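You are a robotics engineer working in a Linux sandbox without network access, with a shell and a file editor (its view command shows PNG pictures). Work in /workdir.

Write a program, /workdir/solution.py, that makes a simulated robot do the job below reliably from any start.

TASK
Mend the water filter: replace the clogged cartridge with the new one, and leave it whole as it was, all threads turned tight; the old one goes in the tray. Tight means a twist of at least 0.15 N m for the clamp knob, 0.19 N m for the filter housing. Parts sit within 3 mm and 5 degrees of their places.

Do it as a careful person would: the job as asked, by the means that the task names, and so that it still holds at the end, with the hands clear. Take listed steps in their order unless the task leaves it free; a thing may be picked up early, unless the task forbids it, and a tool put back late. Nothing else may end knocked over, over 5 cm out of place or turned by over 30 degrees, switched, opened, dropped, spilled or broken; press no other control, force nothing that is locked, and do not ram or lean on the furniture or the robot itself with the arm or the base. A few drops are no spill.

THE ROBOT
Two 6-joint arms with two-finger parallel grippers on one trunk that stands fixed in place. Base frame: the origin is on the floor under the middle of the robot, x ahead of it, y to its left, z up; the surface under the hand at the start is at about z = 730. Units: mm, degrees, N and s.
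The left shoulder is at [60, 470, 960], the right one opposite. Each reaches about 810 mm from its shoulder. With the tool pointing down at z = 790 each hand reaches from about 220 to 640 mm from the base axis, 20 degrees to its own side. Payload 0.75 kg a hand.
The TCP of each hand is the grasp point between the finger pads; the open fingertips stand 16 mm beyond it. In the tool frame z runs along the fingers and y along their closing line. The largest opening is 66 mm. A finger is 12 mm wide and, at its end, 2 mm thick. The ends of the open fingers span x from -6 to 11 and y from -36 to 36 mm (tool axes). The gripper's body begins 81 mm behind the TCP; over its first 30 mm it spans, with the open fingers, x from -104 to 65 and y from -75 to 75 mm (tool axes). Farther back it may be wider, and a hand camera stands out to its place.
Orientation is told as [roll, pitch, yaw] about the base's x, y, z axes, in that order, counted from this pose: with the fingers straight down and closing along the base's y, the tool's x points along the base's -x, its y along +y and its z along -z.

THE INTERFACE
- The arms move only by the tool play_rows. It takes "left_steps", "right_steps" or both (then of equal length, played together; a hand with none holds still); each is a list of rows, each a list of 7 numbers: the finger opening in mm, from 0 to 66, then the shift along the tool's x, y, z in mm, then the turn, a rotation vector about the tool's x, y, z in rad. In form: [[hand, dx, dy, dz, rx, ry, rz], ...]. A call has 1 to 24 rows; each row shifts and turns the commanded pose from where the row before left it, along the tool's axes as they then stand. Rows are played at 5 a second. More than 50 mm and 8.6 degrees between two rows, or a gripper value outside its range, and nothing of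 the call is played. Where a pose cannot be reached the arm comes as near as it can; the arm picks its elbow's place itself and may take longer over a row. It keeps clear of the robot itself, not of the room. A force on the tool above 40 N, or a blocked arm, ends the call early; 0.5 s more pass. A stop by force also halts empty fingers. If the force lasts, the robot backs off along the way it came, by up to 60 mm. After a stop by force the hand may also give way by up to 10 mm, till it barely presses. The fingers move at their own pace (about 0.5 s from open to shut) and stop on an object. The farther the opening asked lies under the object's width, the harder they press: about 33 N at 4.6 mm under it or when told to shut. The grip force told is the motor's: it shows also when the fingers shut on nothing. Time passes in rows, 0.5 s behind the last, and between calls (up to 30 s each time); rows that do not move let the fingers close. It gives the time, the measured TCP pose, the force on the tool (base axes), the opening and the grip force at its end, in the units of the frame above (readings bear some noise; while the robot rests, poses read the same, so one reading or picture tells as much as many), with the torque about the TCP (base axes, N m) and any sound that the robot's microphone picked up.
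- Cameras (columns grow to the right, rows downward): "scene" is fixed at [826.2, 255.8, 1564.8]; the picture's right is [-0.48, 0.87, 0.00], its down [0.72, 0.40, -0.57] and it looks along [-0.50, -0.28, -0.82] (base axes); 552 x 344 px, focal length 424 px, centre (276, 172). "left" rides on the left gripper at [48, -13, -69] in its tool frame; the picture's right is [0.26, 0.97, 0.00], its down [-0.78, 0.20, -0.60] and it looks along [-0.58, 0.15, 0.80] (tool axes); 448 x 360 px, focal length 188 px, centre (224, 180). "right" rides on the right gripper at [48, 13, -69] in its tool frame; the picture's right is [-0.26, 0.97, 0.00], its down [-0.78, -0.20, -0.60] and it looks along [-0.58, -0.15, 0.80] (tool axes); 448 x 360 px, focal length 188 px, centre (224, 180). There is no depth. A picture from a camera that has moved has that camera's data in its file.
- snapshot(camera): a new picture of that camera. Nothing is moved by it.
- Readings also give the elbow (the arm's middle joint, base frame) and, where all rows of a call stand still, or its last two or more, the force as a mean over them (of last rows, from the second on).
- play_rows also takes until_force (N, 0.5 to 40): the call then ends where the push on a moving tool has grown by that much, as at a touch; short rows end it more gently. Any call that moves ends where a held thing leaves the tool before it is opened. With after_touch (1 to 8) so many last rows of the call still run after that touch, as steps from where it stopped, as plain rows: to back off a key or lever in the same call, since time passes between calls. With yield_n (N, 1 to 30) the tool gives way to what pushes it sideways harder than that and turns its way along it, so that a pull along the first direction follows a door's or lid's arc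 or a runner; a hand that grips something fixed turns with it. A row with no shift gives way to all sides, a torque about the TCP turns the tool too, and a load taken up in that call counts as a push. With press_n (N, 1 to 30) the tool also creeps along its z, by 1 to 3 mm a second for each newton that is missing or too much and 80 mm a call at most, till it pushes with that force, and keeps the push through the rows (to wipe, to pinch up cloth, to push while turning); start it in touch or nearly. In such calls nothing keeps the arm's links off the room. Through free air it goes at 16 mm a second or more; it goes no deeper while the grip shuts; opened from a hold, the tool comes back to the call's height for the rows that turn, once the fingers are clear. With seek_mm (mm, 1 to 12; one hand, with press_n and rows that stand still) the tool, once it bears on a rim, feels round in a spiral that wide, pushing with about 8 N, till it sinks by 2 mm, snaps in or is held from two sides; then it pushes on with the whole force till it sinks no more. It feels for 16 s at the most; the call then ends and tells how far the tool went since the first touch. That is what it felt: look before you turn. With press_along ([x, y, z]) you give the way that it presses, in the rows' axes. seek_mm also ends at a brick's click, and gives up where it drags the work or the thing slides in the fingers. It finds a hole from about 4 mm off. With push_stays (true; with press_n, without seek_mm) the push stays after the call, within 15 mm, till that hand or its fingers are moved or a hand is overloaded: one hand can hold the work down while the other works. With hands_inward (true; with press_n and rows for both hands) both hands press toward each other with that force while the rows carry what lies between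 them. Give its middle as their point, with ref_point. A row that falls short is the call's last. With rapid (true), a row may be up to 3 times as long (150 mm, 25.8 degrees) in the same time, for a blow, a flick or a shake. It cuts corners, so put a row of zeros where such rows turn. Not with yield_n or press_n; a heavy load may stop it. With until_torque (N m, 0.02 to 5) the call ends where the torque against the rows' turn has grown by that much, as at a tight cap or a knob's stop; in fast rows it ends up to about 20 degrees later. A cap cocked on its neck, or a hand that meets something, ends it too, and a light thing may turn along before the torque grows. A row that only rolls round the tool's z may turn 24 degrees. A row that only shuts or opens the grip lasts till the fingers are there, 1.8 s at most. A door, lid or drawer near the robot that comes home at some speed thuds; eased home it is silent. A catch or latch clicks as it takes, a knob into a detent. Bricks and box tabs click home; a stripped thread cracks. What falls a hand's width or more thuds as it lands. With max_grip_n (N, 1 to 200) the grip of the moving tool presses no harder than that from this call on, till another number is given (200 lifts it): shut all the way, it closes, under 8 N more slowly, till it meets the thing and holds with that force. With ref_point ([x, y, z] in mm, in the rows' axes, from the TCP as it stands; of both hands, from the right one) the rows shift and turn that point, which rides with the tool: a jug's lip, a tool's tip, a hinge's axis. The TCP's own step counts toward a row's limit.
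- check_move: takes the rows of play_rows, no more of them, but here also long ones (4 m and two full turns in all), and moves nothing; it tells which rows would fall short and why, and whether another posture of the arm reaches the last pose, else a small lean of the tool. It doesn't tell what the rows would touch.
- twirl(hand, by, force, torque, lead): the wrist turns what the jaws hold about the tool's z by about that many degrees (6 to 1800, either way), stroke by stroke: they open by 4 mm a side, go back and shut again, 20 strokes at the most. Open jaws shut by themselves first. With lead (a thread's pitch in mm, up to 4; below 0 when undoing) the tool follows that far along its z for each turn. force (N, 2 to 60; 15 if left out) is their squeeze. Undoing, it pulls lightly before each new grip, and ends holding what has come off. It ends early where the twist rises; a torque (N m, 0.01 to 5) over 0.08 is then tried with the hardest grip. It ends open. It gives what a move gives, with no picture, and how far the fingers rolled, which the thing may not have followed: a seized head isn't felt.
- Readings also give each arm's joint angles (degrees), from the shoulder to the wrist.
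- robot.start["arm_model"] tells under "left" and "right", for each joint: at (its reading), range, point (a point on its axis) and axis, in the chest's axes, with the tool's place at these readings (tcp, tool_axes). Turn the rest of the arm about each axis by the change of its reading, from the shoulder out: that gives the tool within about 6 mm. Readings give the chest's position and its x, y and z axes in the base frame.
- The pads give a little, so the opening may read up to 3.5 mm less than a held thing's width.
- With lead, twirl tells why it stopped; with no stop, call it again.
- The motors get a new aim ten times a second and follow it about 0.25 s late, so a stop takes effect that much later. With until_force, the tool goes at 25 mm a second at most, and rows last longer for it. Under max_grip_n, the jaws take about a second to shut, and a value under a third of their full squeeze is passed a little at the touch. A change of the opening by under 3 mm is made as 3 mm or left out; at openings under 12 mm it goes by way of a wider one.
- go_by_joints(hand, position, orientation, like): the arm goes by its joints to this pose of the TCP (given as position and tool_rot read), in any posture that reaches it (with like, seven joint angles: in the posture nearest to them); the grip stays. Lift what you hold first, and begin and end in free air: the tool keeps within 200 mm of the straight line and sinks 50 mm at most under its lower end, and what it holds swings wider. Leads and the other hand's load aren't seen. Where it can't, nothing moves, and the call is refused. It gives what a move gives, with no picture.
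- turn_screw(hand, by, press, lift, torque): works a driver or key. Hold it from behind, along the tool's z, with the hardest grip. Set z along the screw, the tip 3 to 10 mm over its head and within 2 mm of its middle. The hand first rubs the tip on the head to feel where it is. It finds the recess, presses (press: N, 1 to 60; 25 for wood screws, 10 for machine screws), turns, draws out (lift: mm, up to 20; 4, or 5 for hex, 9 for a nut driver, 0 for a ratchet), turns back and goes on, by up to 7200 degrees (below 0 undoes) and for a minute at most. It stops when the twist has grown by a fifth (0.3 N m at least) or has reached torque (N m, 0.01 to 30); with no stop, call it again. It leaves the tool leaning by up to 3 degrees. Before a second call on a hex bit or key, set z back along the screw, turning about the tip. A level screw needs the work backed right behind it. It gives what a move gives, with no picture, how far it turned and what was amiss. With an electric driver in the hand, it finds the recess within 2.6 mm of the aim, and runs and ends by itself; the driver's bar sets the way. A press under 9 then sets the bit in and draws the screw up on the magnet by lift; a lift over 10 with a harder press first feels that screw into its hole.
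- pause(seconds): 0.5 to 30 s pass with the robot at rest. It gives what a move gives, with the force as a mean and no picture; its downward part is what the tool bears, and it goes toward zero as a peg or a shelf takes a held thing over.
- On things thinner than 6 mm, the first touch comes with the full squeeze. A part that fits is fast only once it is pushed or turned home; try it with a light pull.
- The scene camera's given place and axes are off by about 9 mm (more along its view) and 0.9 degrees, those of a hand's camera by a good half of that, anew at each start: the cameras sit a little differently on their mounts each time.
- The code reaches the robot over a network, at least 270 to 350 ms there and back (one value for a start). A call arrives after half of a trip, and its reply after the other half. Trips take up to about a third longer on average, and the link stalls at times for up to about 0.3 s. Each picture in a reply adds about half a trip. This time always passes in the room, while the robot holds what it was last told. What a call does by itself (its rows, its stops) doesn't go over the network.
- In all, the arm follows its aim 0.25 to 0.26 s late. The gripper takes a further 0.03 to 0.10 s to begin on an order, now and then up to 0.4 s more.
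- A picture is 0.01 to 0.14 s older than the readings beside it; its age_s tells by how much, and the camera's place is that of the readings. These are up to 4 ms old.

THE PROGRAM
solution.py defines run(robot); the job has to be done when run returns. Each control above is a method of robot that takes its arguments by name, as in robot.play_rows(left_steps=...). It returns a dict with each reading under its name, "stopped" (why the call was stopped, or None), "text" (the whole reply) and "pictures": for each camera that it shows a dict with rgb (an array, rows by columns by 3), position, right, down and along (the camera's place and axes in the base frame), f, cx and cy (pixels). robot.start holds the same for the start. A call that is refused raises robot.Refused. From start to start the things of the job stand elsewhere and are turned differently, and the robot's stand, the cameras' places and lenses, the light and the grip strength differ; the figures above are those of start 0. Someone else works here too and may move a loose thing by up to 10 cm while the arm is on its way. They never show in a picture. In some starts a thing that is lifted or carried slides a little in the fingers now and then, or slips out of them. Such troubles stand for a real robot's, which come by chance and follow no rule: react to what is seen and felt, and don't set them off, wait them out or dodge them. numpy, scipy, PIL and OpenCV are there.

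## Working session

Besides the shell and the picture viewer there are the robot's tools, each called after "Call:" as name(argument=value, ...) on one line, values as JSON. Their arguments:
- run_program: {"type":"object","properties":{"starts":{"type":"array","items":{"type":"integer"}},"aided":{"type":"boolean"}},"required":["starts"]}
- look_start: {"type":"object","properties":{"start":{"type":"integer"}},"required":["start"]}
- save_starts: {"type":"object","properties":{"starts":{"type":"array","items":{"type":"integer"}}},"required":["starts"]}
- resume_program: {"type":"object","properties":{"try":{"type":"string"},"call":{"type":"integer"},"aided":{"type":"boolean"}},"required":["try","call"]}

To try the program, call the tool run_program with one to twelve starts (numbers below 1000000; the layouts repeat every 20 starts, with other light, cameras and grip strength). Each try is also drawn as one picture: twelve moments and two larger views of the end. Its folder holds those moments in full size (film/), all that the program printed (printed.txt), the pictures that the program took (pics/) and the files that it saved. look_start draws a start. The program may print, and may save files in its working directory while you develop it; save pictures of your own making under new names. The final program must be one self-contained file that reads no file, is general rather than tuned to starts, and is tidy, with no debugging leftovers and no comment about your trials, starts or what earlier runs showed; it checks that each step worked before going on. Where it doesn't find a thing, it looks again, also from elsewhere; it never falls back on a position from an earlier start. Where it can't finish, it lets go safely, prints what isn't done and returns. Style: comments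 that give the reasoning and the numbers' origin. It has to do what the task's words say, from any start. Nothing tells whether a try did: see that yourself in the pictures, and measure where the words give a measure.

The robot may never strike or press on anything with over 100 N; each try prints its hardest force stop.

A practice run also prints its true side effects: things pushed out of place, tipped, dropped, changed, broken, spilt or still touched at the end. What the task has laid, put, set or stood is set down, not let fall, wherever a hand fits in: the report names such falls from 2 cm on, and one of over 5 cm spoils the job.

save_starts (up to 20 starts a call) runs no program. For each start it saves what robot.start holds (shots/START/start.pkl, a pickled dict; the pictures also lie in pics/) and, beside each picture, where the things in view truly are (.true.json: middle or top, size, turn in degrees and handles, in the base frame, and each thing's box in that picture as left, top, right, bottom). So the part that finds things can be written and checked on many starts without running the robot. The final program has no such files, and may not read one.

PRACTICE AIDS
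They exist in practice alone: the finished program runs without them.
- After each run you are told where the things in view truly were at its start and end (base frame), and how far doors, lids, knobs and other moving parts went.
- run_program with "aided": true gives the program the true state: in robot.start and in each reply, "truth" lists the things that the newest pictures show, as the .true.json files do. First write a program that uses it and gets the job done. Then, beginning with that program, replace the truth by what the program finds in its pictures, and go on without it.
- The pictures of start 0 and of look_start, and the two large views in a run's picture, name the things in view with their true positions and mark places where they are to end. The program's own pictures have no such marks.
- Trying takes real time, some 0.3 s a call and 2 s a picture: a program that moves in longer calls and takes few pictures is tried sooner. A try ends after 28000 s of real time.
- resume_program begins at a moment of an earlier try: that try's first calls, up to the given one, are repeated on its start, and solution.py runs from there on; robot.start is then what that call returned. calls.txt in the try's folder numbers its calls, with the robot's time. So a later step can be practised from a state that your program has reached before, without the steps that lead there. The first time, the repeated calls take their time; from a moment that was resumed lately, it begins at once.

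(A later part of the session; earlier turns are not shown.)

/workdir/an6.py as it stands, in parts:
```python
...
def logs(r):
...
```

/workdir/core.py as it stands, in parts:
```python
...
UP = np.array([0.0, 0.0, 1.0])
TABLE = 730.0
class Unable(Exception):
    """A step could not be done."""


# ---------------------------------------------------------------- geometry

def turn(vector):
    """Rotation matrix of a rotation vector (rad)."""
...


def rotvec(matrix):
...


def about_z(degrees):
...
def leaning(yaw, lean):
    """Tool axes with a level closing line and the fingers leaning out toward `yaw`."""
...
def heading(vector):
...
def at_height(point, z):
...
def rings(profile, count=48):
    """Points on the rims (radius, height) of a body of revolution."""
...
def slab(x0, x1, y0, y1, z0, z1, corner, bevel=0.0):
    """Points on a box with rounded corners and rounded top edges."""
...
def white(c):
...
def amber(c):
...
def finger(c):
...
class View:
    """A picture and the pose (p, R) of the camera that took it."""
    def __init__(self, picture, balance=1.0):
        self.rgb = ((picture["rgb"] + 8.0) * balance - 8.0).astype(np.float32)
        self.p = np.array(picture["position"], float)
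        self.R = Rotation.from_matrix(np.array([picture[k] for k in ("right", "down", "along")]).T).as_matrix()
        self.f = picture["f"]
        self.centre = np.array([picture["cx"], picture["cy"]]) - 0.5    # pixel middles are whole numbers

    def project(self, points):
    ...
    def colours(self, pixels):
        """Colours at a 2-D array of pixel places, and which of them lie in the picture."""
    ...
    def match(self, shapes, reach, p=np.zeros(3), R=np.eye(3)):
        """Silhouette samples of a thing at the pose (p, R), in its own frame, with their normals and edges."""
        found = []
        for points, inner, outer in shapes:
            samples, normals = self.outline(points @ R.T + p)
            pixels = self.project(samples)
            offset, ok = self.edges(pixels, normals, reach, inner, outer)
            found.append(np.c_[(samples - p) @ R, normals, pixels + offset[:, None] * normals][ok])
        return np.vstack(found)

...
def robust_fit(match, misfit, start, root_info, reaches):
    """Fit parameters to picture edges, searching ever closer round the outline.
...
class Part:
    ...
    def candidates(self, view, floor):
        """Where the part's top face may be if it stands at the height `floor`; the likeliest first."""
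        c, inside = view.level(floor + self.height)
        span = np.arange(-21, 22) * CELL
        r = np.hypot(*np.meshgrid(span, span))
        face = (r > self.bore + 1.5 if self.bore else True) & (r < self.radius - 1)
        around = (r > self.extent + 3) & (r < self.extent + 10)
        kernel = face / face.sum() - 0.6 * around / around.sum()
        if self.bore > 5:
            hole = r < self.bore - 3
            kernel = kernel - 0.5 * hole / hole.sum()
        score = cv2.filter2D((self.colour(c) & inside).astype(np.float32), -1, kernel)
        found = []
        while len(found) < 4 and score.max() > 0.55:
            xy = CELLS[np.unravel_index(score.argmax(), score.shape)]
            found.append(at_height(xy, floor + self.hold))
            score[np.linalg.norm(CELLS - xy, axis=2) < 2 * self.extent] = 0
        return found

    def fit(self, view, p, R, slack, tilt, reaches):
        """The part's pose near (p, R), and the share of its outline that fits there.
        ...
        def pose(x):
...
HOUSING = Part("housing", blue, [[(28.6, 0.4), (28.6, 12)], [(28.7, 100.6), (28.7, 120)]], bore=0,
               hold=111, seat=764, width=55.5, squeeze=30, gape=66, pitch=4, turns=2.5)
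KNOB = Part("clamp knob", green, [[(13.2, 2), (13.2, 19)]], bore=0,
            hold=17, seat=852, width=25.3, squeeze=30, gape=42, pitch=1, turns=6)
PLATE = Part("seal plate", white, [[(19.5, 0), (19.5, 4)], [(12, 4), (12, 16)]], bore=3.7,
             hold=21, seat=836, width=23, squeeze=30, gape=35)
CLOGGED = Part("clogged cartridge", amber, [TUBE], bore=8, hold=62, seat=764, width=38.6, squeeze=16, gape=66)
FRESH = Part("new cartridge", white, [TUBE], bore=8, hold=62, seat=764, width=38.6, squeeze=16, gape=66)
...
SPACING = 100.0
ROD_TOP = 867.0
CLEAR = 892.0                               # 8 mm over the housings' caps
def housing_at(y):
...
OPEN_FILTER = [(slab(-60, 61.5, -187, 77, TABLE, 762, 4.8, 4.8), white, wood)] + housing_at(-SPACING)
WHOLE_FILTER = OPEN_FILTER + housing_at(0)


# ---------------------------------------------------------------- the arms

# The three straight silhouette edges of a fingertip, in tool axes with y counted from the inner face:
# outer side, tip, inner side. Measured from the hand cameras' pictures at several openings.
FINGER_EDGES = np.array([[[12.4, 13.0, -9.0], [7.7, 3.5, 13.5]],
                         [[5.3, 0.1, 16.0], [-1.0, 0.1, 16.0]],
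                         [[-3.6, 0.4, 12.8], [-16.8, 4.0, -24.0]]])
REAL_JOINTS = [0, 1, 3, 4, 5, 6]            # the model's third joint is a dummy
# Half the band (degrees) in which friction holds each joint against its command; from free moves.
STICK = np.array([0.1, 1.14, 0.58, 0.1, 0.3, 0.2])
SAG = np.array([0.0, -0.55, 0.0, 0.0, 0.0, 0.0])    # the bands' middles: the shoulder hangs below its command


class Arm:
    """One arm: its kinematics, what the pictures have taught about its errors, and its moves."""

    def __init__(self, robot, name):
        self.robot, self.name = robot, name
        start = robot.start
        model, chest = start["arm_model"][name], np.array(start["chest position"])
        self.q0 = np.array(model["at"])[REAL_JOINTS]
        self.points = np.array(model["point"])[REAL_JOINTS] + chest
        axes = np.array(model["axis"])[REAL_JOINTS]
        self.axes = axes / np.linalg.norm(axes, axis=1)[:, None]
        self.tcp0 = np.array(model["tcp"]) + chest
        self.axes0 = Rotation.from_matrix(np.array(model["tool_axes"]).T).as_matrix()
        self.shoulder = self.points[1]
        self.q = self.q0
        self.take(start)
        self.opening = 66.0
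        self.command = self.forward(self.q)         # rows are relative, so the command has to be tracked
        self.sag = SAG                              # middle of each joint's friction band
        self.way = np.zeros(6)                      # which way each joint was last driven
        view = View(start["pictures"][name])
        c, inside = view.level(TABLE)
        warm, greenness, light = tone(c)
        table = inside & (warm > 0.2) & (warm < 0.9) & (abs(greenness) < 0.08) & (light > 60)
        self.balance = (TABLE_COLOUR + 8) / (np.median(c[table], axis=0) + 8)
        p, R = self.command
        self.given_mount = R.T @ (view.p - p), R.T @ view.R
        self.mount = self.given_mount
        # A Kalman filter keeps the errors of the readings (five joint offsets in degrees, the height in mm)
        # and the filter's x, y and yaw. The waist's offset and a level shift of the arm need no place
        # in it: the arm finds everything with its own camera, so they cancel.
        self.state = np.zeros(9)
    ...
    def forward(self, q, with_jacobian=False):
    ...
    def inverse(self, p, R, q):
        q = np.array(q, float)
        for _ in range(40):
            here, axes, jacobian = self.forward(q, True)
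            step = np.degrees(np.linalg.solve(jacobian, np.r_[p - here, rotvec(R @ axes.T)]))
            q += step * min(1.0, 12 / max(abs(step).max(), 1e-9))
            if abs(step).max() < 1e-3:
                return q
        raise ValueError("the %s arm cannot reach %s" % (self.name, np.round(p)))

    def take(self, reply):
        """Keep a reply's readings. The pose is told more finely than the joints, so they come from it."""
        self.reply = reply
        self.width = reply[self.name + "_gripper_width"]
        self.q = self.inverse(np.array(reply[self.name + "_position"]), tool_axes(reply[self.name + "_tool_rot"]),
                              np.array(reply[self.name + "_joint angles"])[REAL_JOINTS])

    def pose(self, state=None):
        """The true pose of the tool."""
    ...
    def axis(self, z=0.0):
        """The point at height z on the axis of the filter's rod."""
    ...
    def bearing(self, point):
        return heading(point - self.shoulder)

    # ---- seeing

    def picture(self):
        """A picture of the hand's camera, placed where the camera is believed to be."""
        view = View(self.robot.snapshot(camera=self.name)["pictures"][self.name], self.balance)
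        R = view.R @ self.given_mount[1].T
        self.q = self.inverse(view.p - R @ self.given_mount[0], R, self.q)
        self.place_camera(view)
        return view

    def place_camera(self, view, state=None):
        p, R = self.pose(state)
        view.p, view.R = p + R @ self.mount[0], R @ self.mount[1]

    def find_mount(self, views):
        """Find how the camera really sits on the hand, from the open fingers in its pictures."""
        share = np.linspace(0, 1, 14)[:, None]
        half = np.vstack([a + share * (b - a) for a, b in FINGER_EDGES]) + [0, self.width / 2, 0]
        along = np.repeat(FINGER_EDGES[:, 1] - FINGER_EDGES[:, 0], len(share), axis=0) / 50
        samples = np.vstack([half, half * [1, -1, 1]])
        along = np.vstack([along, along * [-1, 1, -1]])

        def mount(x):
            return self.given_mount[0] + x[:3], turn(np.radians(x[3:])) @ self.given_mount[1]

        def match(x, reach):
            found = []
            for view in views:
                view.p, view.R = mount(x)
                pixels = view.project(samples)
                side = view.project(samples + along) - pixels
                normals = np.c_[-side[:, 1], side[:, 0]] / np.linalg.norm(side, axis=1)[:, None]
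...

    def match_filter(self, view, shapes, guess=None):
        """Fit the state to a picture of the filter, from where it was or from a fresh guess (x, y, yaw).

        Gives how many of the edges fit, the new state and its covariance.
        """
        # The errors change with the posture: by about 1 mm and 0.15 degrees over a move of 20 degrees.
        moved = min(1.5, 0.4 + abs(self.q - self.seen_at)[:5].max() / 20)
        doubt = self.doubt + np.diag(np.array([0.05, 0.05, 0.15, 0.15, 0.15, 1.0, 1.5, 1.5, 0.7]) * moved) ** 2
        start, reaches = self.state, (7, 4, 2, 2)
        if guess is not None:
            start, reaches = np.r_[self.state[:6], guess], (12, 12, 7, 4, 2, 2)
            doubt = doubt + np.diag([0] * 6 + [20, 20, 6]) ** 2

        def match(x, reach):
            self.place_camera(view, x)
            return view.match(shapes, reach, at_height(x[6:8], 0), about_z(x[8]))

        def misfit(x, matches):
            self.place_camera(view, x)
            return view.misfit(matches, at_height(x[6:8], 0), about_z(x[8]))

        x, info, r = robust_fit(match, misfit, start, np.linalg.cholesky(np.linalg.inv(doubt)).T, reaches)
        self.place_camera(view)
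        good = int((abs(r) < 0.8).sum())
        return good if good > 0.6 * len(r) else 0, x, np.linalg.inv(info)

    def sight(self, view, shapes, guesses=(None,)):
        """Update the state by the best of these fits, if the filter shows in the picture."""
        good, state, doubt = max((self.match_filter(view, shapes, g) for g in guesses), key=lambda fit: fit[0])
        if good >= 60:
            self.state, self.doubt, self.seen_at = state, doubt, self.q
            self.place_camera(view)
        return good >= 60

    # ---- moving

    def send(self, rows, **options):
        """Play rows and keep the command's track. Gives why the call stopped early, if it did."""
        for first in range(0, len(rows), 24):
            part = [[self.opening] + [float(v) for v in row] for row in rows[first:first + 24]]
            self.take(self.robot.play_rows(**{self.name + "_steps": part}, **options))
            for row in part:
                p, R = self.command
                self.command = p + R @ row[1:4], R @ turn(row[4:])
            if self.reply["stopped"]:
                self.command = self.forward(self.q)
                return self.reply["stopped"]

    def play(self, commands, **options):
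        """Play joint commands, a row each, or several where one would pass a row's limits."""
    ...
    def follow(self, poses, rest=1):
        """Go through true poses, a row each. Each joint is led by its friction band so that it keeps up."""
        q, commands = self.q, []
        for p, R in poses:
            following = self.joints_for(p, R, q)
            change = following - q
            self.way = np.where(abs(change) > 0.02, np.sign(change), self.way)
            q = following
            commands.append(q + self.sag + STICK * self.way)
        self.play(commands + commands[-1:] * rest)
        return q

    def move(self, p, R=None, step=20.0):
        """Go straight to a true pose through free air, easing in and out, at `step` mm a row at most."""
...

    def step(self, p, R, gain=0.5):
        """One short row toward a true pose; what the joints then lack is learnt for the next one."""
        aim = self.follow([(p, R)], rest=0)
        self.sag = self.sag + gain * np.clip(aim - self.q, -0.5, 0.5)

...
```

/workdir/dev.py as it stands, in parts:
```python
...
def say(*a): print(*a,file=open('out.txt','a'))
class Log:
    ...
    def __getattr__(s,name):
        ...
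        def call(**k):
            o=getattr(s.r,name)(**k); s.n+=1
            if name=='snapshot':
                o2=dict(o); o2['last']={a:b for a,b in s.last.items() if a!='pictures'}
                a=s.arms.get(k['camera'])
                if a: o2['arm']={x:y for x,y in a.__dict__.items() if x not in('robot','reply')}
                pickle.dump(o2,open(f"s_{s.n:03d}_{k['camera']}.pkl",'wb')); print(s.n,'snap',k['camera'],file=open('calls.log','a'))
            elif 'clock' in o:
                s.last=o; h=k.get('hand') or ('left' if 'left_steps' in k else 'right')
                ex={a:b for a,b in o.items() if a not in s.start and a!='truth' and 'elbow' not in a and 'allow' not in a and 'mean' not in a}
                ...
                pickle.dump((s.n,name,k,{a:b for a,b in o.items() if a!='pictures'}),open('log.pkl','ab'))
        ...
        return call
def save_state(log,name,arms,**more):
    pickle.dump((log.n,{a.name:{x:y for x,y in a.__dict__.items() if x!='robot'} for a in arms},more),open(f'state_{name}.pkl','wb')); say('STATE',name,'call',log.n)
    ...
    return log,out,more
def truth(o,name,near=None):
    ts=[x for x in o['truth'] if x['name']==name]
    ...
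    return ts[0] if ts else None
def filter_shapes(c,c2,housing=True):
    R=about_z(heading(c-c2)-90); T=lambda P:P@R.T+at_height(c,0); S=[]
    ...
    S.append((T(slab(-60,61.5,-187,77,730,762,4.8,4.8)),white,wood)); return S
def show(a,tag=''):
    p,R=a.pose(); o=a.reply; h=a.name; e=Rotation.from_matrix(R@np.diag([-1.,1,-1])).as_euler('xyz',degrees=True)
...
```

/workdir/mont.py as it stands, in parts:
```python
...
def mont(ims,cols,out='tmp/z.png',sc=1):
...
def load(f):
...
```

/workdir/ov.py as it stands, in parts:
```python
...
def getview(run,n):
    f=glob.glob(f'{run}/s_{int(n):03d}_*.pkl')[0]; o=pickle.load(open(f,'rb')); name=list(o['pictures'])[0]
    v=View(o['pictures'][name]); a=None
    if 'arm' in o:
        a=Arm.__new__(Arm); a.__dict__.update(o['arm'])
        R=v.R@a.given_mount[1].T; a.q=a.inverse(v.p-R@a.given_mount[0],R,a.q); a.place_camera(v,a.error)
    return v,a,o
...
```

```bash
cd /workdir; python3 - <<'E'
s=open('core.py').read()
i=s.index("        face = (r > self.bore"); j=s.index("        found = []\n        while len(found)")
s=s[:i]+'''        coloured, seen = self.colour(c) & inside, inside & ~finger(c)

        def mean(mask, low, high):
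            ring = ((r >= low) & (r < high)).astype(np.float32)
            return cv2.filter2D(mask.astype(np.float32), -1, ring / ring.sum())

        # The face counts as far as the fingers let it be seen, down to 60 % of it.
        face = self.bore + 1.5 if self.bore else 0, self.radius - 1
        score = mean(coloured, *face) / np.maximum(mean(seen | coloured, *face), 0.6)
        score -= 0.6 * mean(coloured, self.extent + 3, self.extent + 10)
        if self.bore > 5:
            score -= 0.5 * mean(coloured, 0, self.bore - 3)
'''+s[j:]
s=s.replace('''WHOLE_FILTER = OPEN_FILTER + housing_at(0)
''','''WHOLE_FILTER = OPEN_FILTER + housing_at(0)


def guess_filter(view, whole):
    """A rough x, y and yaw of the filter: of all ways to lay it round a blue cap, the one whose colours fit best."""
    probes = [(slab(-42, 42, -168, 58, 762, 762, 30), white), (slab(-85, 85, -212, 102, 745, 745, 60), wood)]
    if whole:
        probes += [(np.vstack([rings([(15, 884)], 8) - [0, y, 0] for y in (0, SPACING)]), blue),
                   (np.array([[0, 0, z] for z in range(785, 825, 5)]), amber)]
    best, most = None, 0.2 * len(probes)
    for cap in HOUSING.candidates(view, HOUSING.seat):
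        for y in (SPACING, 0)[:1 + whole]:
            for yaw in range(-180, 180, 6):
                R = about_z(yaw)
                p = at_height(cap + R[:, 1] * y, 0)
                score = 0
                for points, colour in probes:
                    c, inside = view.colours(view.project(points @ R.T + p)[None])
                    score += np.mean(inside * np.where(colour(c), 1, np.where(finger(c), 0, -1)))
                if score > most:
                    best, most = np.r_[p[:2], yaw], score
    return best
''')
i=s.index("    def match_filter"); j=s.index("    # ---- moving")
s=s[:i]+'''    def sight(self, view, shapes, guess=None):
        """Fit the state to a picture of the filter, from where it was or from a fresh guess (x, y, yaw).

        Tells whether enough of its edges fit; if not, the state stays as it was.
        """
        # The errors change with the posture: by about 1 mm and 0.15 degrees over a move of 20 degrees.
        moved = min(1.5, 0.4 + abs(self.q - self.seen_at)[:5].max() / 20)
        doubt = self.doubt + np.diag(np.array([0.05, 0.05, 0.15, 0.15, 0.15, 1.0, 1.5, 1.5, 0.7]) * moved) ** 2
        start, reaches = self.state, (7, 4, 2, 2)
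        if guess is not None:
            start, reaches = np.r_[self.state[:6], guess], (12, 12, 7, 4, 2, 2)
            doubt = doubt + np.diag([0] * 6 + [20, 20, 6]) ** 2

        def match(x, reach):
            self.place_camera(view, x)
            return view.match(shapes, reach, at_height(x[6:8], 0), about_z(x[8]))

        def misfit(x, matches):
            self.place_camera(view, x)
            return view.misfit(matches, at_height(x[6:8], 0), about_z(x[8]))

        x, info, r = robust_fit(match, misfit, start, np.linalg.cholesky(np.linalg.inv(doubt)).T, reaches)
        self.fitting = (abs(r) < 0.8).sum()
        found = self.fitting >= max(70, 0.65 * len(r))
        if found:
            self.state, self.doubt, self.seen_at = x, np.linalg.inv(info), self.q
        self.place_camera(view)
        return found

'''+s[j:]
open('core.py','w').write(s)
E
cat > an11.py <<'E'
# offline check of filter finding on start pictures
from ov import *
import json,time
class Rb: pass
for s in range(0,20):
    rb=Rb(); rb.start=pickle.load(open(f'shots/{s}/start.pkl','rb')); o=[]
    for nm in ('right','left'):
        a=Arm(rb,nm); v=View(rb.start['pictures'][nm],a.balance); q=a.find_mount([v]); a.place_camera(v); t=time.time()
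        g=guess_filter(v,True); f=g is not None and a.sight(v,WHOLE_FILTER,g)
        o+=[nm,'%.2f'%q,g,f and (int(a.fitting),np.round(a.state[6:],0))]
    print(s,*o,'%.1fs'%(time.time()-t))
E
python3 an11.py
```

```text
0 right 0.99 [478. -56.   0.] (193, array([479., -41.,  -3.])) left 1.00 [476. -24. -12.] (107, array([481., -42.,  -4.])) 0.2s
1 right 0.95 [ 510. -182. -174.] (113, array([ 504., -179., -177.])) left 0.99 [ 460.6  312.  -120. ] False 0.2s
2 right 0.99 [486. -80.   0.] (194, array([484., -74.,   1.])) left 0.99 None False 0.1s
3 right 1.00 [465.55 -98.55   6.  ] (173, array([ 474., -101.,    3.])) left 0.93 None False 0.1s
4 right 1.00 [465.55 -20.55   6.  ] (146, array([478., -32.,   1.])) left 0.99 [494.9   -8.89 -18.  ] (168, array([490., -30.,  -3.])) 0.2s
5 right 1.00 [ 457.55 -160.55    6.  ] (208, array([ 482., -149.,   -0.])) left 1.00 None False 0.1s
6 right 0.99 [ 498.45 -130.55   -6.  ] (166, array([ 473., -143.,   -1.])) left 0.99 None False 0.1s
7 right 1.00 [454. -56.   6.] (217, array([484., -69.,   2.])) left 0.98 None False 0.2s
8 right 0.99 [ 522. -128.    0.] (232, array([ 538., -122.,   -2.])) left 0.99 None False 0.2s
9 right 0.93 [486. -40.   0.] (188, array([483., -41.,  -4.])) left 0.96 [ 452.6  322.  -120. ] False 0.2s
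10 right 0.99 [ 494. -132.    6.] (230, array([ 474., -123.,    0.])) left 0.99 None False 0.2s
11 right 0.85 [453.21 -40.19  12.  ] (189, array([468., -16.,   6.])) left 1.00 None False 0.1s
12 right 0.96 [ 494. -126.   -6.] (260, array([ 491., -135.,   -2.])) left 0.99 None False 0.2s
13 right 0.98 [484.45 -20.55  -6.  ] (278, array([480., -32.,   1.])) left 0.98 None False 0.1s
14 right 0.99 [480. -44.   0.] (238, array([483., -29.,   1.])) left 1.00 [494. -32. -12.] (91, array([489., -35.,  -4.])) 0.2s
15 right 0.96 [470.  -8.   0.] (152, array([476., -30.,   2.])) left 0.99 None False 0.1s
16 right 0.82 [469.55 -22.55   6.  ] (203, array([474., -27.,   4.])) left 0.98 None False 0.2s
17 right 0.99 [463.55 -36.55   6.  ] (225, array([486., -31.,   2.])) left 1.00 None False 0.1s
18 right 1.00 [459.55 -38.55   6.  ] (135, array([481., -34.,   1.])) left 0.98 None False 0.2s
19 right 0.79 None False left 1.00 None False 0.2s
```

```bash
cd /workdir; python3 - <<'E'
from ov import *
class Rb: pass
ims=[]
for s,nm in ((19,'right'),(19,'left'),(1,'right')):
    rb=Rb(); rb.start=pickle.load(open(f'shots/{s}/start.pkl','rb')); a=Arm(rb,nm); v=View(rb.start['pictures'][nm],a.balance); print(a.balance)
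    ims.append(np.clip(v.rgb[:,:,::-1],0,255).astype(np.uint8))
mont(ims,3)
E
```

```text
[0.76 0.9  1.01]
[1.02 1.03 1.03]
[0.92 0.87 0.8 ]
```

View /workdir/tmp/z.png

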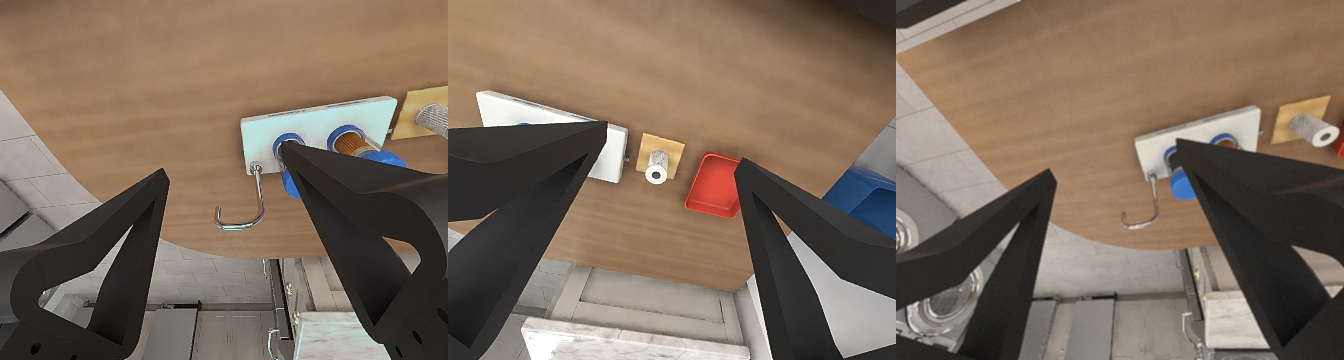

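```bash
cd /workdir; python3 - <<'E'
s=open('core.py').read()
s=s.replace('''        self.rgb = ((picture["rgb"] + 8.0) * balance - 8.0).astype(np.float32)
''','''        # All channels are cut off at the same level, so that an overexposed white stays white.
        self.rgb = (np.minimum((picture["rgb"] + 8.0) * balance, 263 * np.min(balance)) - 8).astype(np.float32)
''')
s=s.replace('''    """A step could not be done."""
''','''    """A step could not be done."""


class Lost(Unable):
    """The part has left the jaws."""
''')
s=s.replace('''                self.command = self.forward(self.q)
                return self.reply["stopped"]
''','''                self.command = self.forward(self.q)
            if self.part and self.width < self.part.width - 8:
                name, self.part = self.part.name, None
                raise Lost("the %s slipped out of the %s hand" % (name, self.name))
            if self.reply["stopped"]:
                return self.reply["stopped"]
''')
s=s.replace("            part = [[self.opening]","            batch = [[self.opening]").replace('"_steps": part}','"_steps": batch}').replace("for row in part:","for row in batch:")
s=s.replace('''        self.play(commands + commands[-1:] * rest)
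        return q
''','''        stopped = self.play(commands + commands[-1:] * rest)
        if stopped:
            raise Unable("the %s arm was %s" % (self.name, stopped))
        return q
''')
i=s.index("    def step(self, p"); 
s=s[:i]+'''    def travel(self, p, R):
        """Go to a pose by way of a height at which the hand and what it holds clear the things."""
        here, axes = self.pose()
        safe = self.clearance + (self.part.hold if self.part else TIPS)
        if np.linalg.norm((p - here)[:2]) > 20 or np.linalg.norm(rotvec(R @ axes.T)) > 0.3:
            if here[2] < safe - 4:
                self.move(at_height(here, safe), step=12)
            if p[2] < safe - 4:
                self.move(at_height(p, safe), R)
        self.move(p, R, step=15)

    def creep(self, point, axes, limit=TOUCH):
        """Take the held part, or else the TCP, straight up or down to `point`, 3 mm a call.

        What the joints lack after one step is made up in the next, which keeps the hand within about
        0.5 mm of its line. Tells whether it got there without a push or pull of `limit`.
        """
        height = self.place()[2]
        count = int(np.ceil(max(abs(point[2] - height) / 3, 1)))
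        way = np.sign(point[2] - height)
        trace = []  #dbg
        for z in np.linspace(height, point[2], count + 1)[1:]:
            aim = self.follow([self.pose_for(at_height(point, z), axes)], rest=0)
            trace.append(np.round(np.r_[about_z(self.bearing(point)).T @ (self.place() - at_height(point, z)), self.force[2]], 1).tolist())  #dbg
            if -way * self.force[2] > limit:
                say('   creep blocked at %.1f' % self.place()[2], trace[-4:], np.round(self.sag, 2).tolist())  #dbg
                return False
            self.sag = self.sag + 0.4 * np.clip(aim - self.q, -0.5, 0.5)
        say('   creep to %.1f' % self.place()[2], 'worst', abs(np.array(trace)).max(0), trace[-3:], np.round(self.sag, 2).tolist())  #dbg
        return True

    def relax(self):
        """Put the command in the middle of the friction bands, where the arm neither pushes nor drifts."""
        self.way = np.zeros(6)
        self.play([self.q + self.sag])

    def roll(self, degrees, rise=0.0, pace=20.0, **options):
        """Turn the wrist, counter-clockwise as seen from above, `pace` degrees a row at most."""
        count = int(np.ceil(abs(degrees) / pace))
        row = np.array([0, 0, -rise, 0, 0, -np.radians(degrees)]) / count
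        return self.send([row] * count + [np.zeros(6)], **options)

    def grip(self, opening, **options):
        self.opening = float(opening)
        self.send([np.zeros(6)], **options)

    def grasp(self, part, place, squeeze=None):
        """Shut the jaws on a part that stands upright at `place`. Tells whether they hold it."""
        self.grip(0, max_grip_n=squeeze or part.squeeze)
        if abs(self.width - part.width) > 2.5:
            return False
        p, R = self.pose()
        # The jaws centre the part along their closing line.
        self.part, self.held = part, (R.T @ (place - p) * [1, 0, 1], R.T)
        return True

    def release(self, gape):
        self.part = None
        self.grip(gape, max_grip_n=200)
'''
s=s.replace('''        self.width = reply[self.name + "_gripper_width"]
''','''        self.width = reply[self.name + "_gripper_width"]
        self.force = reply[self.name + "_contact_force"]
        self.twist = reply[self.name + "_wrist_torque"][2]
''')
s=s.replace('''        return heading(point - self.shoulder)
''','''        return heading(point - self.shoulder)

    def facing(self, point, lean=0.0, swing=0.0):
        """Tool axes at `point` with the wrist rolled by `swing` from the middle of its range."""
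        return leaning(self.bearing(point) + swing, lean)

    def span(self, z, lean=0.0):
        """How far from the shoulder, seen from above, the TCP gets at this height."""
        lean = np.radians(lean)
        return np.sqrt(STRETCH ** 2 - (z + HAND * np.cos(lean) - self.shoulder[2]) ** 2) + HAND * np.sin(lean)

    def distance(self, point):
        return np.linalg.norm((point - self.shoulder)[:2])

    def lean_for(self, point, least=0):
        """The least lean with which the hand reaches this point."""
        for lean in range(least, 61, 5):
            if self.distance(point) < self.span(point[2], lean):
                return lean
        raise Unable("the %s arm cannot reach %s" % (self.name, np.round(point)))

    def place(self):
        """Where the held part's origin is, or else the TCP."""
        p, R = self.pose()
        return p + R @ self.held[0] if self.part else p

    def pose_for(self, point, axes):
        """The tool's pose, near these axes, that has the held part upright at `point`."""
        if not self.part:
            return point, axes
        axes = turn(np.cross(axes @ self.held[1][:, 2], UP)) @ axes
        return point - axes @ self.held[0], axes
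''')
s=s.replace('''    # ---- moving
''','''    def check_hold(self, view):
        """See how the part sits in the jaws now: it may have slid."""
        p, R = self.pose()
        place, axes, share = self.part.fit(view, p + R @ self.held[0], R @ self.held[1], 2.0, 1.0, (12, 6, 3, 2))
        say('   hold', self.part.name, 'share %.2f' % share, np.round(R.T @ (place - p), 2).tolist(), 'tilt', np.degrees(np.cross(axes[:, 2], UP) @ R))  #dbg
        if share > 0.25:
            self.held = R.T @ (place - p), R.T @ axes

    # ---- moving
''')
s=s.replace("raise ValueError(","raise Unable(")
s=s.replace("    def __init__(self, robot, name):\n        self.robot, self.name = robot, name\n","    def __init__(self, robot, name):\n        self.robot, self.name = robot, name\n        self.clearance = CLEAR\n")
s=s.replace('''REAL_JOINTS =''','''TIPS = 16.0                                 # the fingertips stand this far beyond the TCP
HAND = 200.0                                # from the wrist to the TCP
STRETCH = 592.0                             # from the shoulder to the wrist at most; straight it is 606
TOUCH = 7.0                                 # N; in free air the joints' friction reads as 5 N up or down at most
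REAL_JOINTS =''')
open('core.py','w').write(s)
E
cat > job.py <<'E'


# ---------------------------------------------------------------- the job

WORK_DISTANCE = 530.0       # from the right shoulder: up to here the upright hand can lift the housing clear
SWING = 145.0               # half a stroke; the wrist rolls 170 degrees either way
# Free table between the robot and the filter, far enough apart for the gripper's body.
PARKING = {HOUSING: (330, -330), KNOB: (325, -175), PLATE: (320, -90), CLOGGED: (320, 10), FRESH: (320, 10)}
REST = {"left": np.array([330.0, 330.0, 1000.0]), "right": np.array([330.0, -300.0, 1000.0])}
# Where to look from, relative to where a thing is expected: first at that place, then round it.
AROUND = [(0, 0), (-90, 0), (0, 110), (0, -110), (90, 0), (-90, 110), (-90, -110), (0, 220), (0, -220)]


class Job:
    def __init__(self, robot):
        self.left, self.right = Arm(robot, "left"), Arm(robot, "right")
        self.shapes = WHOLE_FILTER
        self.places = {}            # where each loose part was last seen
        self.home = None            # where the filter stood, if it had to be drawn nearer

    # ---- finding things

    def rest(self, arm):
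        arm.travel(REST[arm.name], arm.facing(REST[arm.name]))

    def views(self, arm, target, height, back=0.0):
        """Pictures of the table round `target`, each from another place."""
        for offset in AROUND:
            point = at_height(target, height) + [*offset, 0]
            axes = arm.facing(point)
            out = -axes[:, 0]
            point = point - out * max(back, arm.distance(point) - arm.span(height) + 5)
            if point[0] > 200:
                arm.travel(point, axes)
                yield arm.picture()

    def survey(self, arm):
        """Find the filter, and learn the arm's errors from three views of it."""
        target = np.array([500.0, -80.0, 0.0])
        pictures = [View(arm.robot.start["pictures"][arm.name], arm.balance)]
        for view in self.views(arm, target, 1020, back=110):
            pictures.append(view)
            share = arm.find_mount(pictures[-2:])
            arm.place_camera(view)
            guess = guess_filter(view, True)
            say(arm.robot.n, 'survey', arm.name, 'mount %.2f' % share, guess)  #dbg
            if share > 0.5 and guess is not None and arm.sight(view, self.shapes, guess) and self.confirm(arm):
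                return
        raise Unable("the %s hand's camera does not find the filter" % arm.name)

    def confirm(self, arm):
        """Look at the filter from both sides and from nearer by, and see that the clogged end is where it should be."""
        clogged = []
        for back, height, swing in ((90, 980, 35), (90, 980, -35), (50, 945, 0)):
            point = arm.axis(height)
            point = point + arm.facing(point)[:, 0] * max(back, arm.distance(point) - arm.span(height) + 5)
            arm.travel(point, arm.facing(point, swing=swing))
            view = arm.picture()
            ok = arm.sight(view, self.shapes)
            say(arm.robot.n, 'confirm', ok, arm.fitting, np.round(arm.state, 2).tolist())  #dbg
            if ok:
                c, inside = view.colours(view.project([arm.axis(z) for z in range(780, 825, 5)])[None])
                clogged.append(np.mean(amber(c) & inside))
        say('   clogged', clogged)  #dbg
        return len(clogged) >= 2 and max(clogged) > 0.4

    def look(self):
        """A picture of the filter from where the right hand is; it brings the rod's place up to date."""
        arm = self.right
        view = arm.picture()
        found = arm.sight(view, self.shapes) or arm.sight(view, self.shapes, arm.state[6:])
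        say(arm.robot.n, 'look', found, arm.fitting, np.round(arm.state, 2).tolist())  #dbg
        if arm.part:
            arm.check_hold(view)
        return found

    def hover(self, z, axes):
        """Bring the held part, or the empty hand, over the rod; follow the filter if it has been moved."""
        arm = self.right
        for _ in range(4):
            arm.travel(*arm.pose_for(arm.axis(z), axes))
            if not self.look():
                self.find_filter()
            elif np.linalg.norm((arm.place() - arm.axis())[:2]) < 5:
                return
        raise Unable("the hand does not get over the filter")

    def find_filter(self):
        arm = self.right
        for view in self.views(arm, arm.axis(), 1020, back=90):
            guess = guess_filter(view, self.shapes is WHOLE_FILTER)
            if guess is not None and arm.sight(view, self.shapes, guess):
                return
        raise Unable("the filter is not to be seen")

    def locate(self, view, part, near, floor):
        """The origin of the part, if it stands upright in this picture; the one nearest to `near`."""
        for guess in sorted(part.candidates(view, floor), key=lambda p: np.linalg.norm(p - near)):
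            place, _, share = part.fit(view, guess, np.eye(3), 6.0, 0.5, (8, 5, 3, 2))
            say('   locate', part.name, guess, place, 'share %.2f' % share)  #dbg
            if share > 0.45 and abs(place[2] - guess[2]) < 18:
                return place
        return None

    def find(self, arm, part):
        near = self.places[part]
        for view in self.views(arm, near, TABLE + part.height + 170, back=40):
            place = self.locate(view, part, near, TABLE + 3)
            if place is not None:
                self.places[part] = place
                return place
        raise Unable("the %s is not to be seen" % part.name)

    # ---- taking up and setting down

    def pick(self, arm, part, least_lean=0):
        """Take a part that stands on the table. It is looked at till the last, as it may be moved."""
        for _ in range(5):
            place = self.find(arm, part)
            lean = arm.lean_for(at_height(place, arm.clearance + part.hold), least_lean)
            axes = arm.facing(place, lean)
            arm.release(part.gape)
            over = part.height - part.hold + TIPS
            for gap in (35, 12):
                arm.travel(place + UP * (over + gap), axes)
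                seen = self.locate(arm.picture(), part, place, place[2] - part.hold)
                if seen is None or np.linalg.norm((seen - place)[:2]) > 25:
                    break
                place = self.places[part] = seen
            else:
                arm.creep(place, axes)
                arm.relax()
                if arm.place()[2] < place[2] + 6 and arm.grasp(part, place):
                    arm.check_hold(arm.picture())
                    arm.creep(arm.place() + UP * 9, axes, limit=15)
                    return lean
                arm.release(part.gape)
                arm.move(arm.place() + UP * (over + 15), step=8)
        raise Unable("the %s could not be gripped" % part.name)

    def lower_onto(self, arm, spot, floor, lean=0):
        """Lower the held part till it stands. Tells whether that was at the height expected."""
        place = at_height(spot, floor + arm.part.hold)
        axes = arm.facing(place, lean)
        arm.travel(*arm.pose_for(place + UP * 35, axes))
        arm.check_hold(arm.picture())
        arm.move(*arm.pose_for(place + UP * 15, axes), step=8)
        touched = not arm.creep(place - UP * 18, axes)
        arm.relax()
        return touched and arm.place()[2] < place[2] + 10

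    def let_go(self, arm):
        part = arm.part
        self.places[part] = arm.place()
        arm.release(part.gape)
        arm.move(arm.place() + UP * (part.height - part.hold + TIPS + 15), step=8)

    def park(self, arm, lean=0):
        """Stand the held part on the table."""
        part = arm.part
        if not self.lower_onto(arm, PARKING[part], TABLE, lean):
            raise Unable("the %s found no room on the table" % part.name)
        self.let_go(arm)

    # ---- work on the filter

    def straddle(self, part, rise=0.0, swing=0.0):
        """Bring the open jaws round a part in the filter that sits `rise` over its seat."""
        arm = self.right
        arm.release(part.gape)
        axes = arm.facing(arm.axis(), swing=swing)
        self.hover(max(part.seat + rise + part.height, ROD_TOP - 10) + TIPS + 12, axes)
        arm.creep(arm.axis(part.seat + rise + part.hold), axes)
        arm.relax()

    def seize(self, part, rise=0.0, squeeze=None):
        if not self.right.grasp(part, self.right.axis(part.seat + rise + part.hold), squeeze):
            raise Unable("the jaws missed the %s" % part.name)

    def regrip(self, part, rise, swing, squeeze=None):
        """Let go, roll back to `swing` and take hold again, after a hop if the hand has drifted."""
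        arm = self.right
        arm.release(part.gape)
        arm.roll(swing - arm.swing())
        self.look()
        point, axes = arm.axis(part.seat + rise + part.hold), arm.facing(arm.axis(), swing=swing)
        off = arm.place() - point
        say('   off', off)  #dbg
        if np.linalg.norm(off[:2]) > 1.8 or abs(off[2]) > 3:
            arm.move(point + UP * 12, axes, step=8)
            arm.creep(point, axes)
            arm.relax()
        self.seize(part, rise, squeeze)

    def draw_off(self, part):
        """Lift the held part off the rod. Tells whether it was free to come."""
        arm = self.right
        axes = arm.pose()[1]
        start = arm.place()
        if not arm.creep(start + UP * 12, axes, limit=11):
            arm.relax()
            return False
        # Slowly for as long as the part is still round what it came from.
        arm.creep(arm.axis(max(KNOB.seat + KNOB.height * (part is HOUSING), ROD_TOP) + part.hold + 3), axes, limit=20)
        return True

    def unscrew(self, part):
        arm = self.right
        per_stroke = part.pitch * 2 * SWING / 360
        travel = part.pitch * part.turns
        self.straddle(part, swing=-SWING)
        self.seize(part)
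        self.shapes = OPEN_FILTER
        for stroke in range(1, int(travel / per_stroke) + 6):
            arm.roll(2 * SWING, rise=per_stroke)
            show(arm, 'undo %d' % stroke)  #dbg
            # The jaws lose a little of each stroke, so the first try comes a third of a turn late.
            if stroke * per_stroke > travel + part.pitch / 3 and self.draw_off(part):
                return
            self.regrip(part, min(travel, stroke * per_stroke), -SWING)
        raise Unable("the %s does not come off" % part.name)

    def take_out(self, part):
        if part.pitch:
            self.unscrew(part)
        else:
            self.straddle(part)
            self.seize(part)
            if not self.draw_off(part):
                raise Unable("the %s is stuck" % part.name)
        self.park(self.right)

    def slide_filter(self, target):
        """Slide the whole filter by its housing, till its rod stands at `target`."""
        arm = self.right
        part = HOUSING
        z = part.seat + part.hold
        lean = max(arm.lean_for(at_height(p, z + 50)) for p in (arm.axis(), target))
        axes = arm.facing((arm.axis() + target) / 2, lean)
        arm.release(part.gape)
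        self.hover(z + 45, axes)
        arm.creep(arm.axis(z), axes)
        arm.relax()
        self.seize(part)
        start, way = arm.place(), at_height(target - arm.axis(), 0)
        count = int(np.ceil(np.linalg.norm(way) / 30))
        for k in range(1, count + 1):
            steps = np.linspace(k - 1, k, 9)[1:] / count
            arm.follow([(start + way * s, axes) for s in steps], rest=0)
            show(arm, 'slide')  #dbg
        arm.relax()
        arm.state[6:8] += (arm.place() - start)[:2]
        arm.release(part.gape)
        arm.move(arm.place() + UP * 45, step=8)
        if not self.look():
            self.find_filter()

    def draw_near(self):
        arm = self.right
        if arm.distance(arm.axis()) < WORK_DISTANCE + 8:
            return
        # Along its length only: a pull across it would twist the housing and tip the base.
        along = about_z(arm.state[8])[:, 1]
        ahead = arm.axis() - np.arange(-200, 200)[:, None] * along
        self.home = arm.axis()
        target = min(ahead, key=lambda p: max(arm.distance(p), WORK_DISTANCE) + 0.01 * np.linalg.norm(p - self.home))
        self.slide_filter(target)

    def begin(self):
        self.rest(self.right)
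        self.survey(self.left)
        self.rest(self.left)
        self.survey(self.right)
E
python3 - <<'E'
s=open('/workdir/core.py').read()
s=s.replace('''    def span(self, z''','''    def swing(self):
        return -self.q[5]

    def span(self, z''')
open('/workdir/core.py','w').write(s)
E
python3 - <<'E'
from an6 import *
L=logs('/workdir/runs/012_start5')
for n,name,k,o in L[:4]+L[20:22]: print(o['right_tool_rot'],o['right_joint angles'])
E
```

```text
[0.0, 2.7, 37.6] [36.4, 42.2, 0.0, 56.9, -0.1, 83.7, -1.3]
[0.0, 2.4, 37.6] [36.4, 42.0, 0.0, 56.7, -0.1, 83.7, -1.3]
[0.0, 2.3, 37.6] [36.4, 42.0, 0.0, 56.6, -0.1, 83.7, -1.3]
[-1.2, -1.8, -111.9] [36.3, 41.9, 0.0, 56.5, 0.1, 83.7, 148.1]
[1.3, -2.1, -172.6] [36.4, 43.2, 0.0, 60.4, -0.1, 78.9, -151.1]
[1.3, -2.1, -172.4] [36.4, 43.2, 0.0, 60.3, -0.1, 78.9, -151.3]
```

```bash
cd /workdir; python3 - <<'E'
s=open('dev.py').read()
i=s.index("def save_state"); j=s.index("def truth")
s=s[:i]+'''def _names(): return {k:v for k,v in globals().items() if isinstance(v,Part) or k in('OPEN_FILTER','WHOLE_FILTER')}
def save_job(log,job,name):
    names={id(v):k for k,v in _names().items()}; names[id(log)]='log'
    class P(pickle.Pickler):
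        def persistent_id(s,o): return names.get(id(o))
    P(open(f'state_{name}.pkl','wb')).dump((log.n,{k:(v.__dict__ if isinstance(v,Arm) else v) for k,v in job.__dict__.items()})); say('STATE',name,'call',log.n,'t',log.last['clock'])
def load_job(robot,path):
    log=Log(robot); names=_names(); names['log']=log
    class U(pickle.Unpickler):
        def persistent_load(s,k): return names[k]
    log.n,d=U(open(path,'rb')).load(); job=Job.__new__(Job)
    for k,v in d.items():
        if k in('left','right'): a=Arm.__new__(Arm); a.__dict__.update(v); v=a
        setattr(job,k,v)
    return log,job
def stages(robot,todo,resume=None):
    if resume: log,job=load_job(robot,'/workdir/runs/'+resume)
    else: log=Log(robot); job=Job(log)
    log.arms=dict(left=job.left,right=job.right); env=dict(globals(),job=job,log=log,r=job.right,l=job.left)
    for name,code in todo:
        say('=====',name,code[:60])
        try: exec(code,env)
        except Exception: say(traceback.format_exc()); print(traceback.format_exc()[-300:]); break
        save_job(log,job,name)
def tr(log,*names,cam='right'):
    o=log.snapshot(camera=cam)
    for t in o.get('truth',[]):
        if t['name'] in names: say('   TRUE',t['name'],t['centre'],t['yaw'],t['tilt'])
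'''+s[j:]
i=s.index("def filter_shapes"); j=s.index("def show")
s=s[:i]+s[j:]
s=s.replace("if x not in('robot','reply')}","if x not in('robot','reply','part')}; o2['part']=a and a.part and a.part.name").replace("if a: o2['arm']={x:y for x,y in a.__dict__.items() if x not in('robot','reply','part')}; o2","if a: o2['arm']={x:y for x,y in a.__dict__.items() if x not in('robot','reply','part')}; o2")
open('dev.py','w').write(s)
s=open('ov.py').read()
s=s.replace("v=View(o['pictures'][name]); a=None","v=View(o['pictures'][name],o['arm']['balance'] if 'arm' in o else 1.); a=None").replace("a.place_camera(v,a.error)","a.place_camera(v); a.part=None")
open('ov.py','w').write(s)
E
cat > mk.sh <<'E'
#!/bin/sh
cat core.py job.py dev.py "$@" > solution.py && python3 -m py_compile solution.py
E
cat > x.py <<'E'
def run(robot):
    stages(robot,[('a','job.begin()'),('b','job.draw_near(); tr(log,"filter housing")'),('c','job.take_out(HOUSING)'),('d','job.take_out(KNOB)'),('e','job.take_out(PLATE)'),('f','job.take_out(CLOGGED)')])
E
./mk.sh x.py
```

```text
(no output)
```

Call:
run_program(starts=[4], aided=true)

```text
start 4: the program ran to its end; ended at 550 s after 368 calls; force stops 0; side effects: none; picture: runs/015_start4/film.png
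truly, at the start (base frame, mm): water filter base middle [490.0, -105.0, 828.0], turned -90.0 degrees; new cartridge middle [475.0, 120.0, 774.0], turned -90.0 degrees; seal plate middle [490.0, -28.0, 844.0], turned -90.0 degrees; carbon block middle [490.0, -128.0, 800.0], turned -90.0 degrees; seal plate middle [490.0, -128.0, 844.0], turned -90.0 degrees; filter housing middle [490.0, -28.0, 824.0], turned -90.0 degrees; filter housing middle [490.0, -128.0, 824.0], turned -90.0 degrees; clogged cartridge middle [490.0, -28.0, 800.0], turned -90.0 degrees; filter scrap top [500.0, 290.0, 734.0], turned -94.0 degrees; cartridge board middle [475.0, 120.0, 734.0], turned -90.0 degrees; tray middle [500.0, 290.0, 746.0], turned -94.0 degrees
truly, at the end (base frame, mm): water filter base middle [466.0, -212.0, 828.0], turned -83.0 degrees; new cartridge middle [475.0, 120.0, 774.0], turned -90.0 degrees; seal plate middle [318.0, -90.0, 738.0], turned -64.0 degrees; carbon block middle [469.0, -235.0, 800.0], turned -83.0 degrees; seal plate middle [469.0, -235.0, 844.0], turned -83.0 degrees; clamp knob middle [324.0, -172.0, 739.0], turned -61.0 degrees; filter housing middle [329.0, -327.0, 790.0], turned -169.0 degrees; filter housing middle [469.0, -235.0, 824.0], turned -83.0 degrees; clogged cartridge middle [320.0, 12.0, 766.0], turned -62.0 degrees; filter scrap top [500.0, 290.0, 734.0], turned -94.0 degrees; cartridge board middle [475.0, 120.0, 734.0], turned -90.0 degrees; tray middle [500.0, 290.0, 746.0], turned -94.0 degrees
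```

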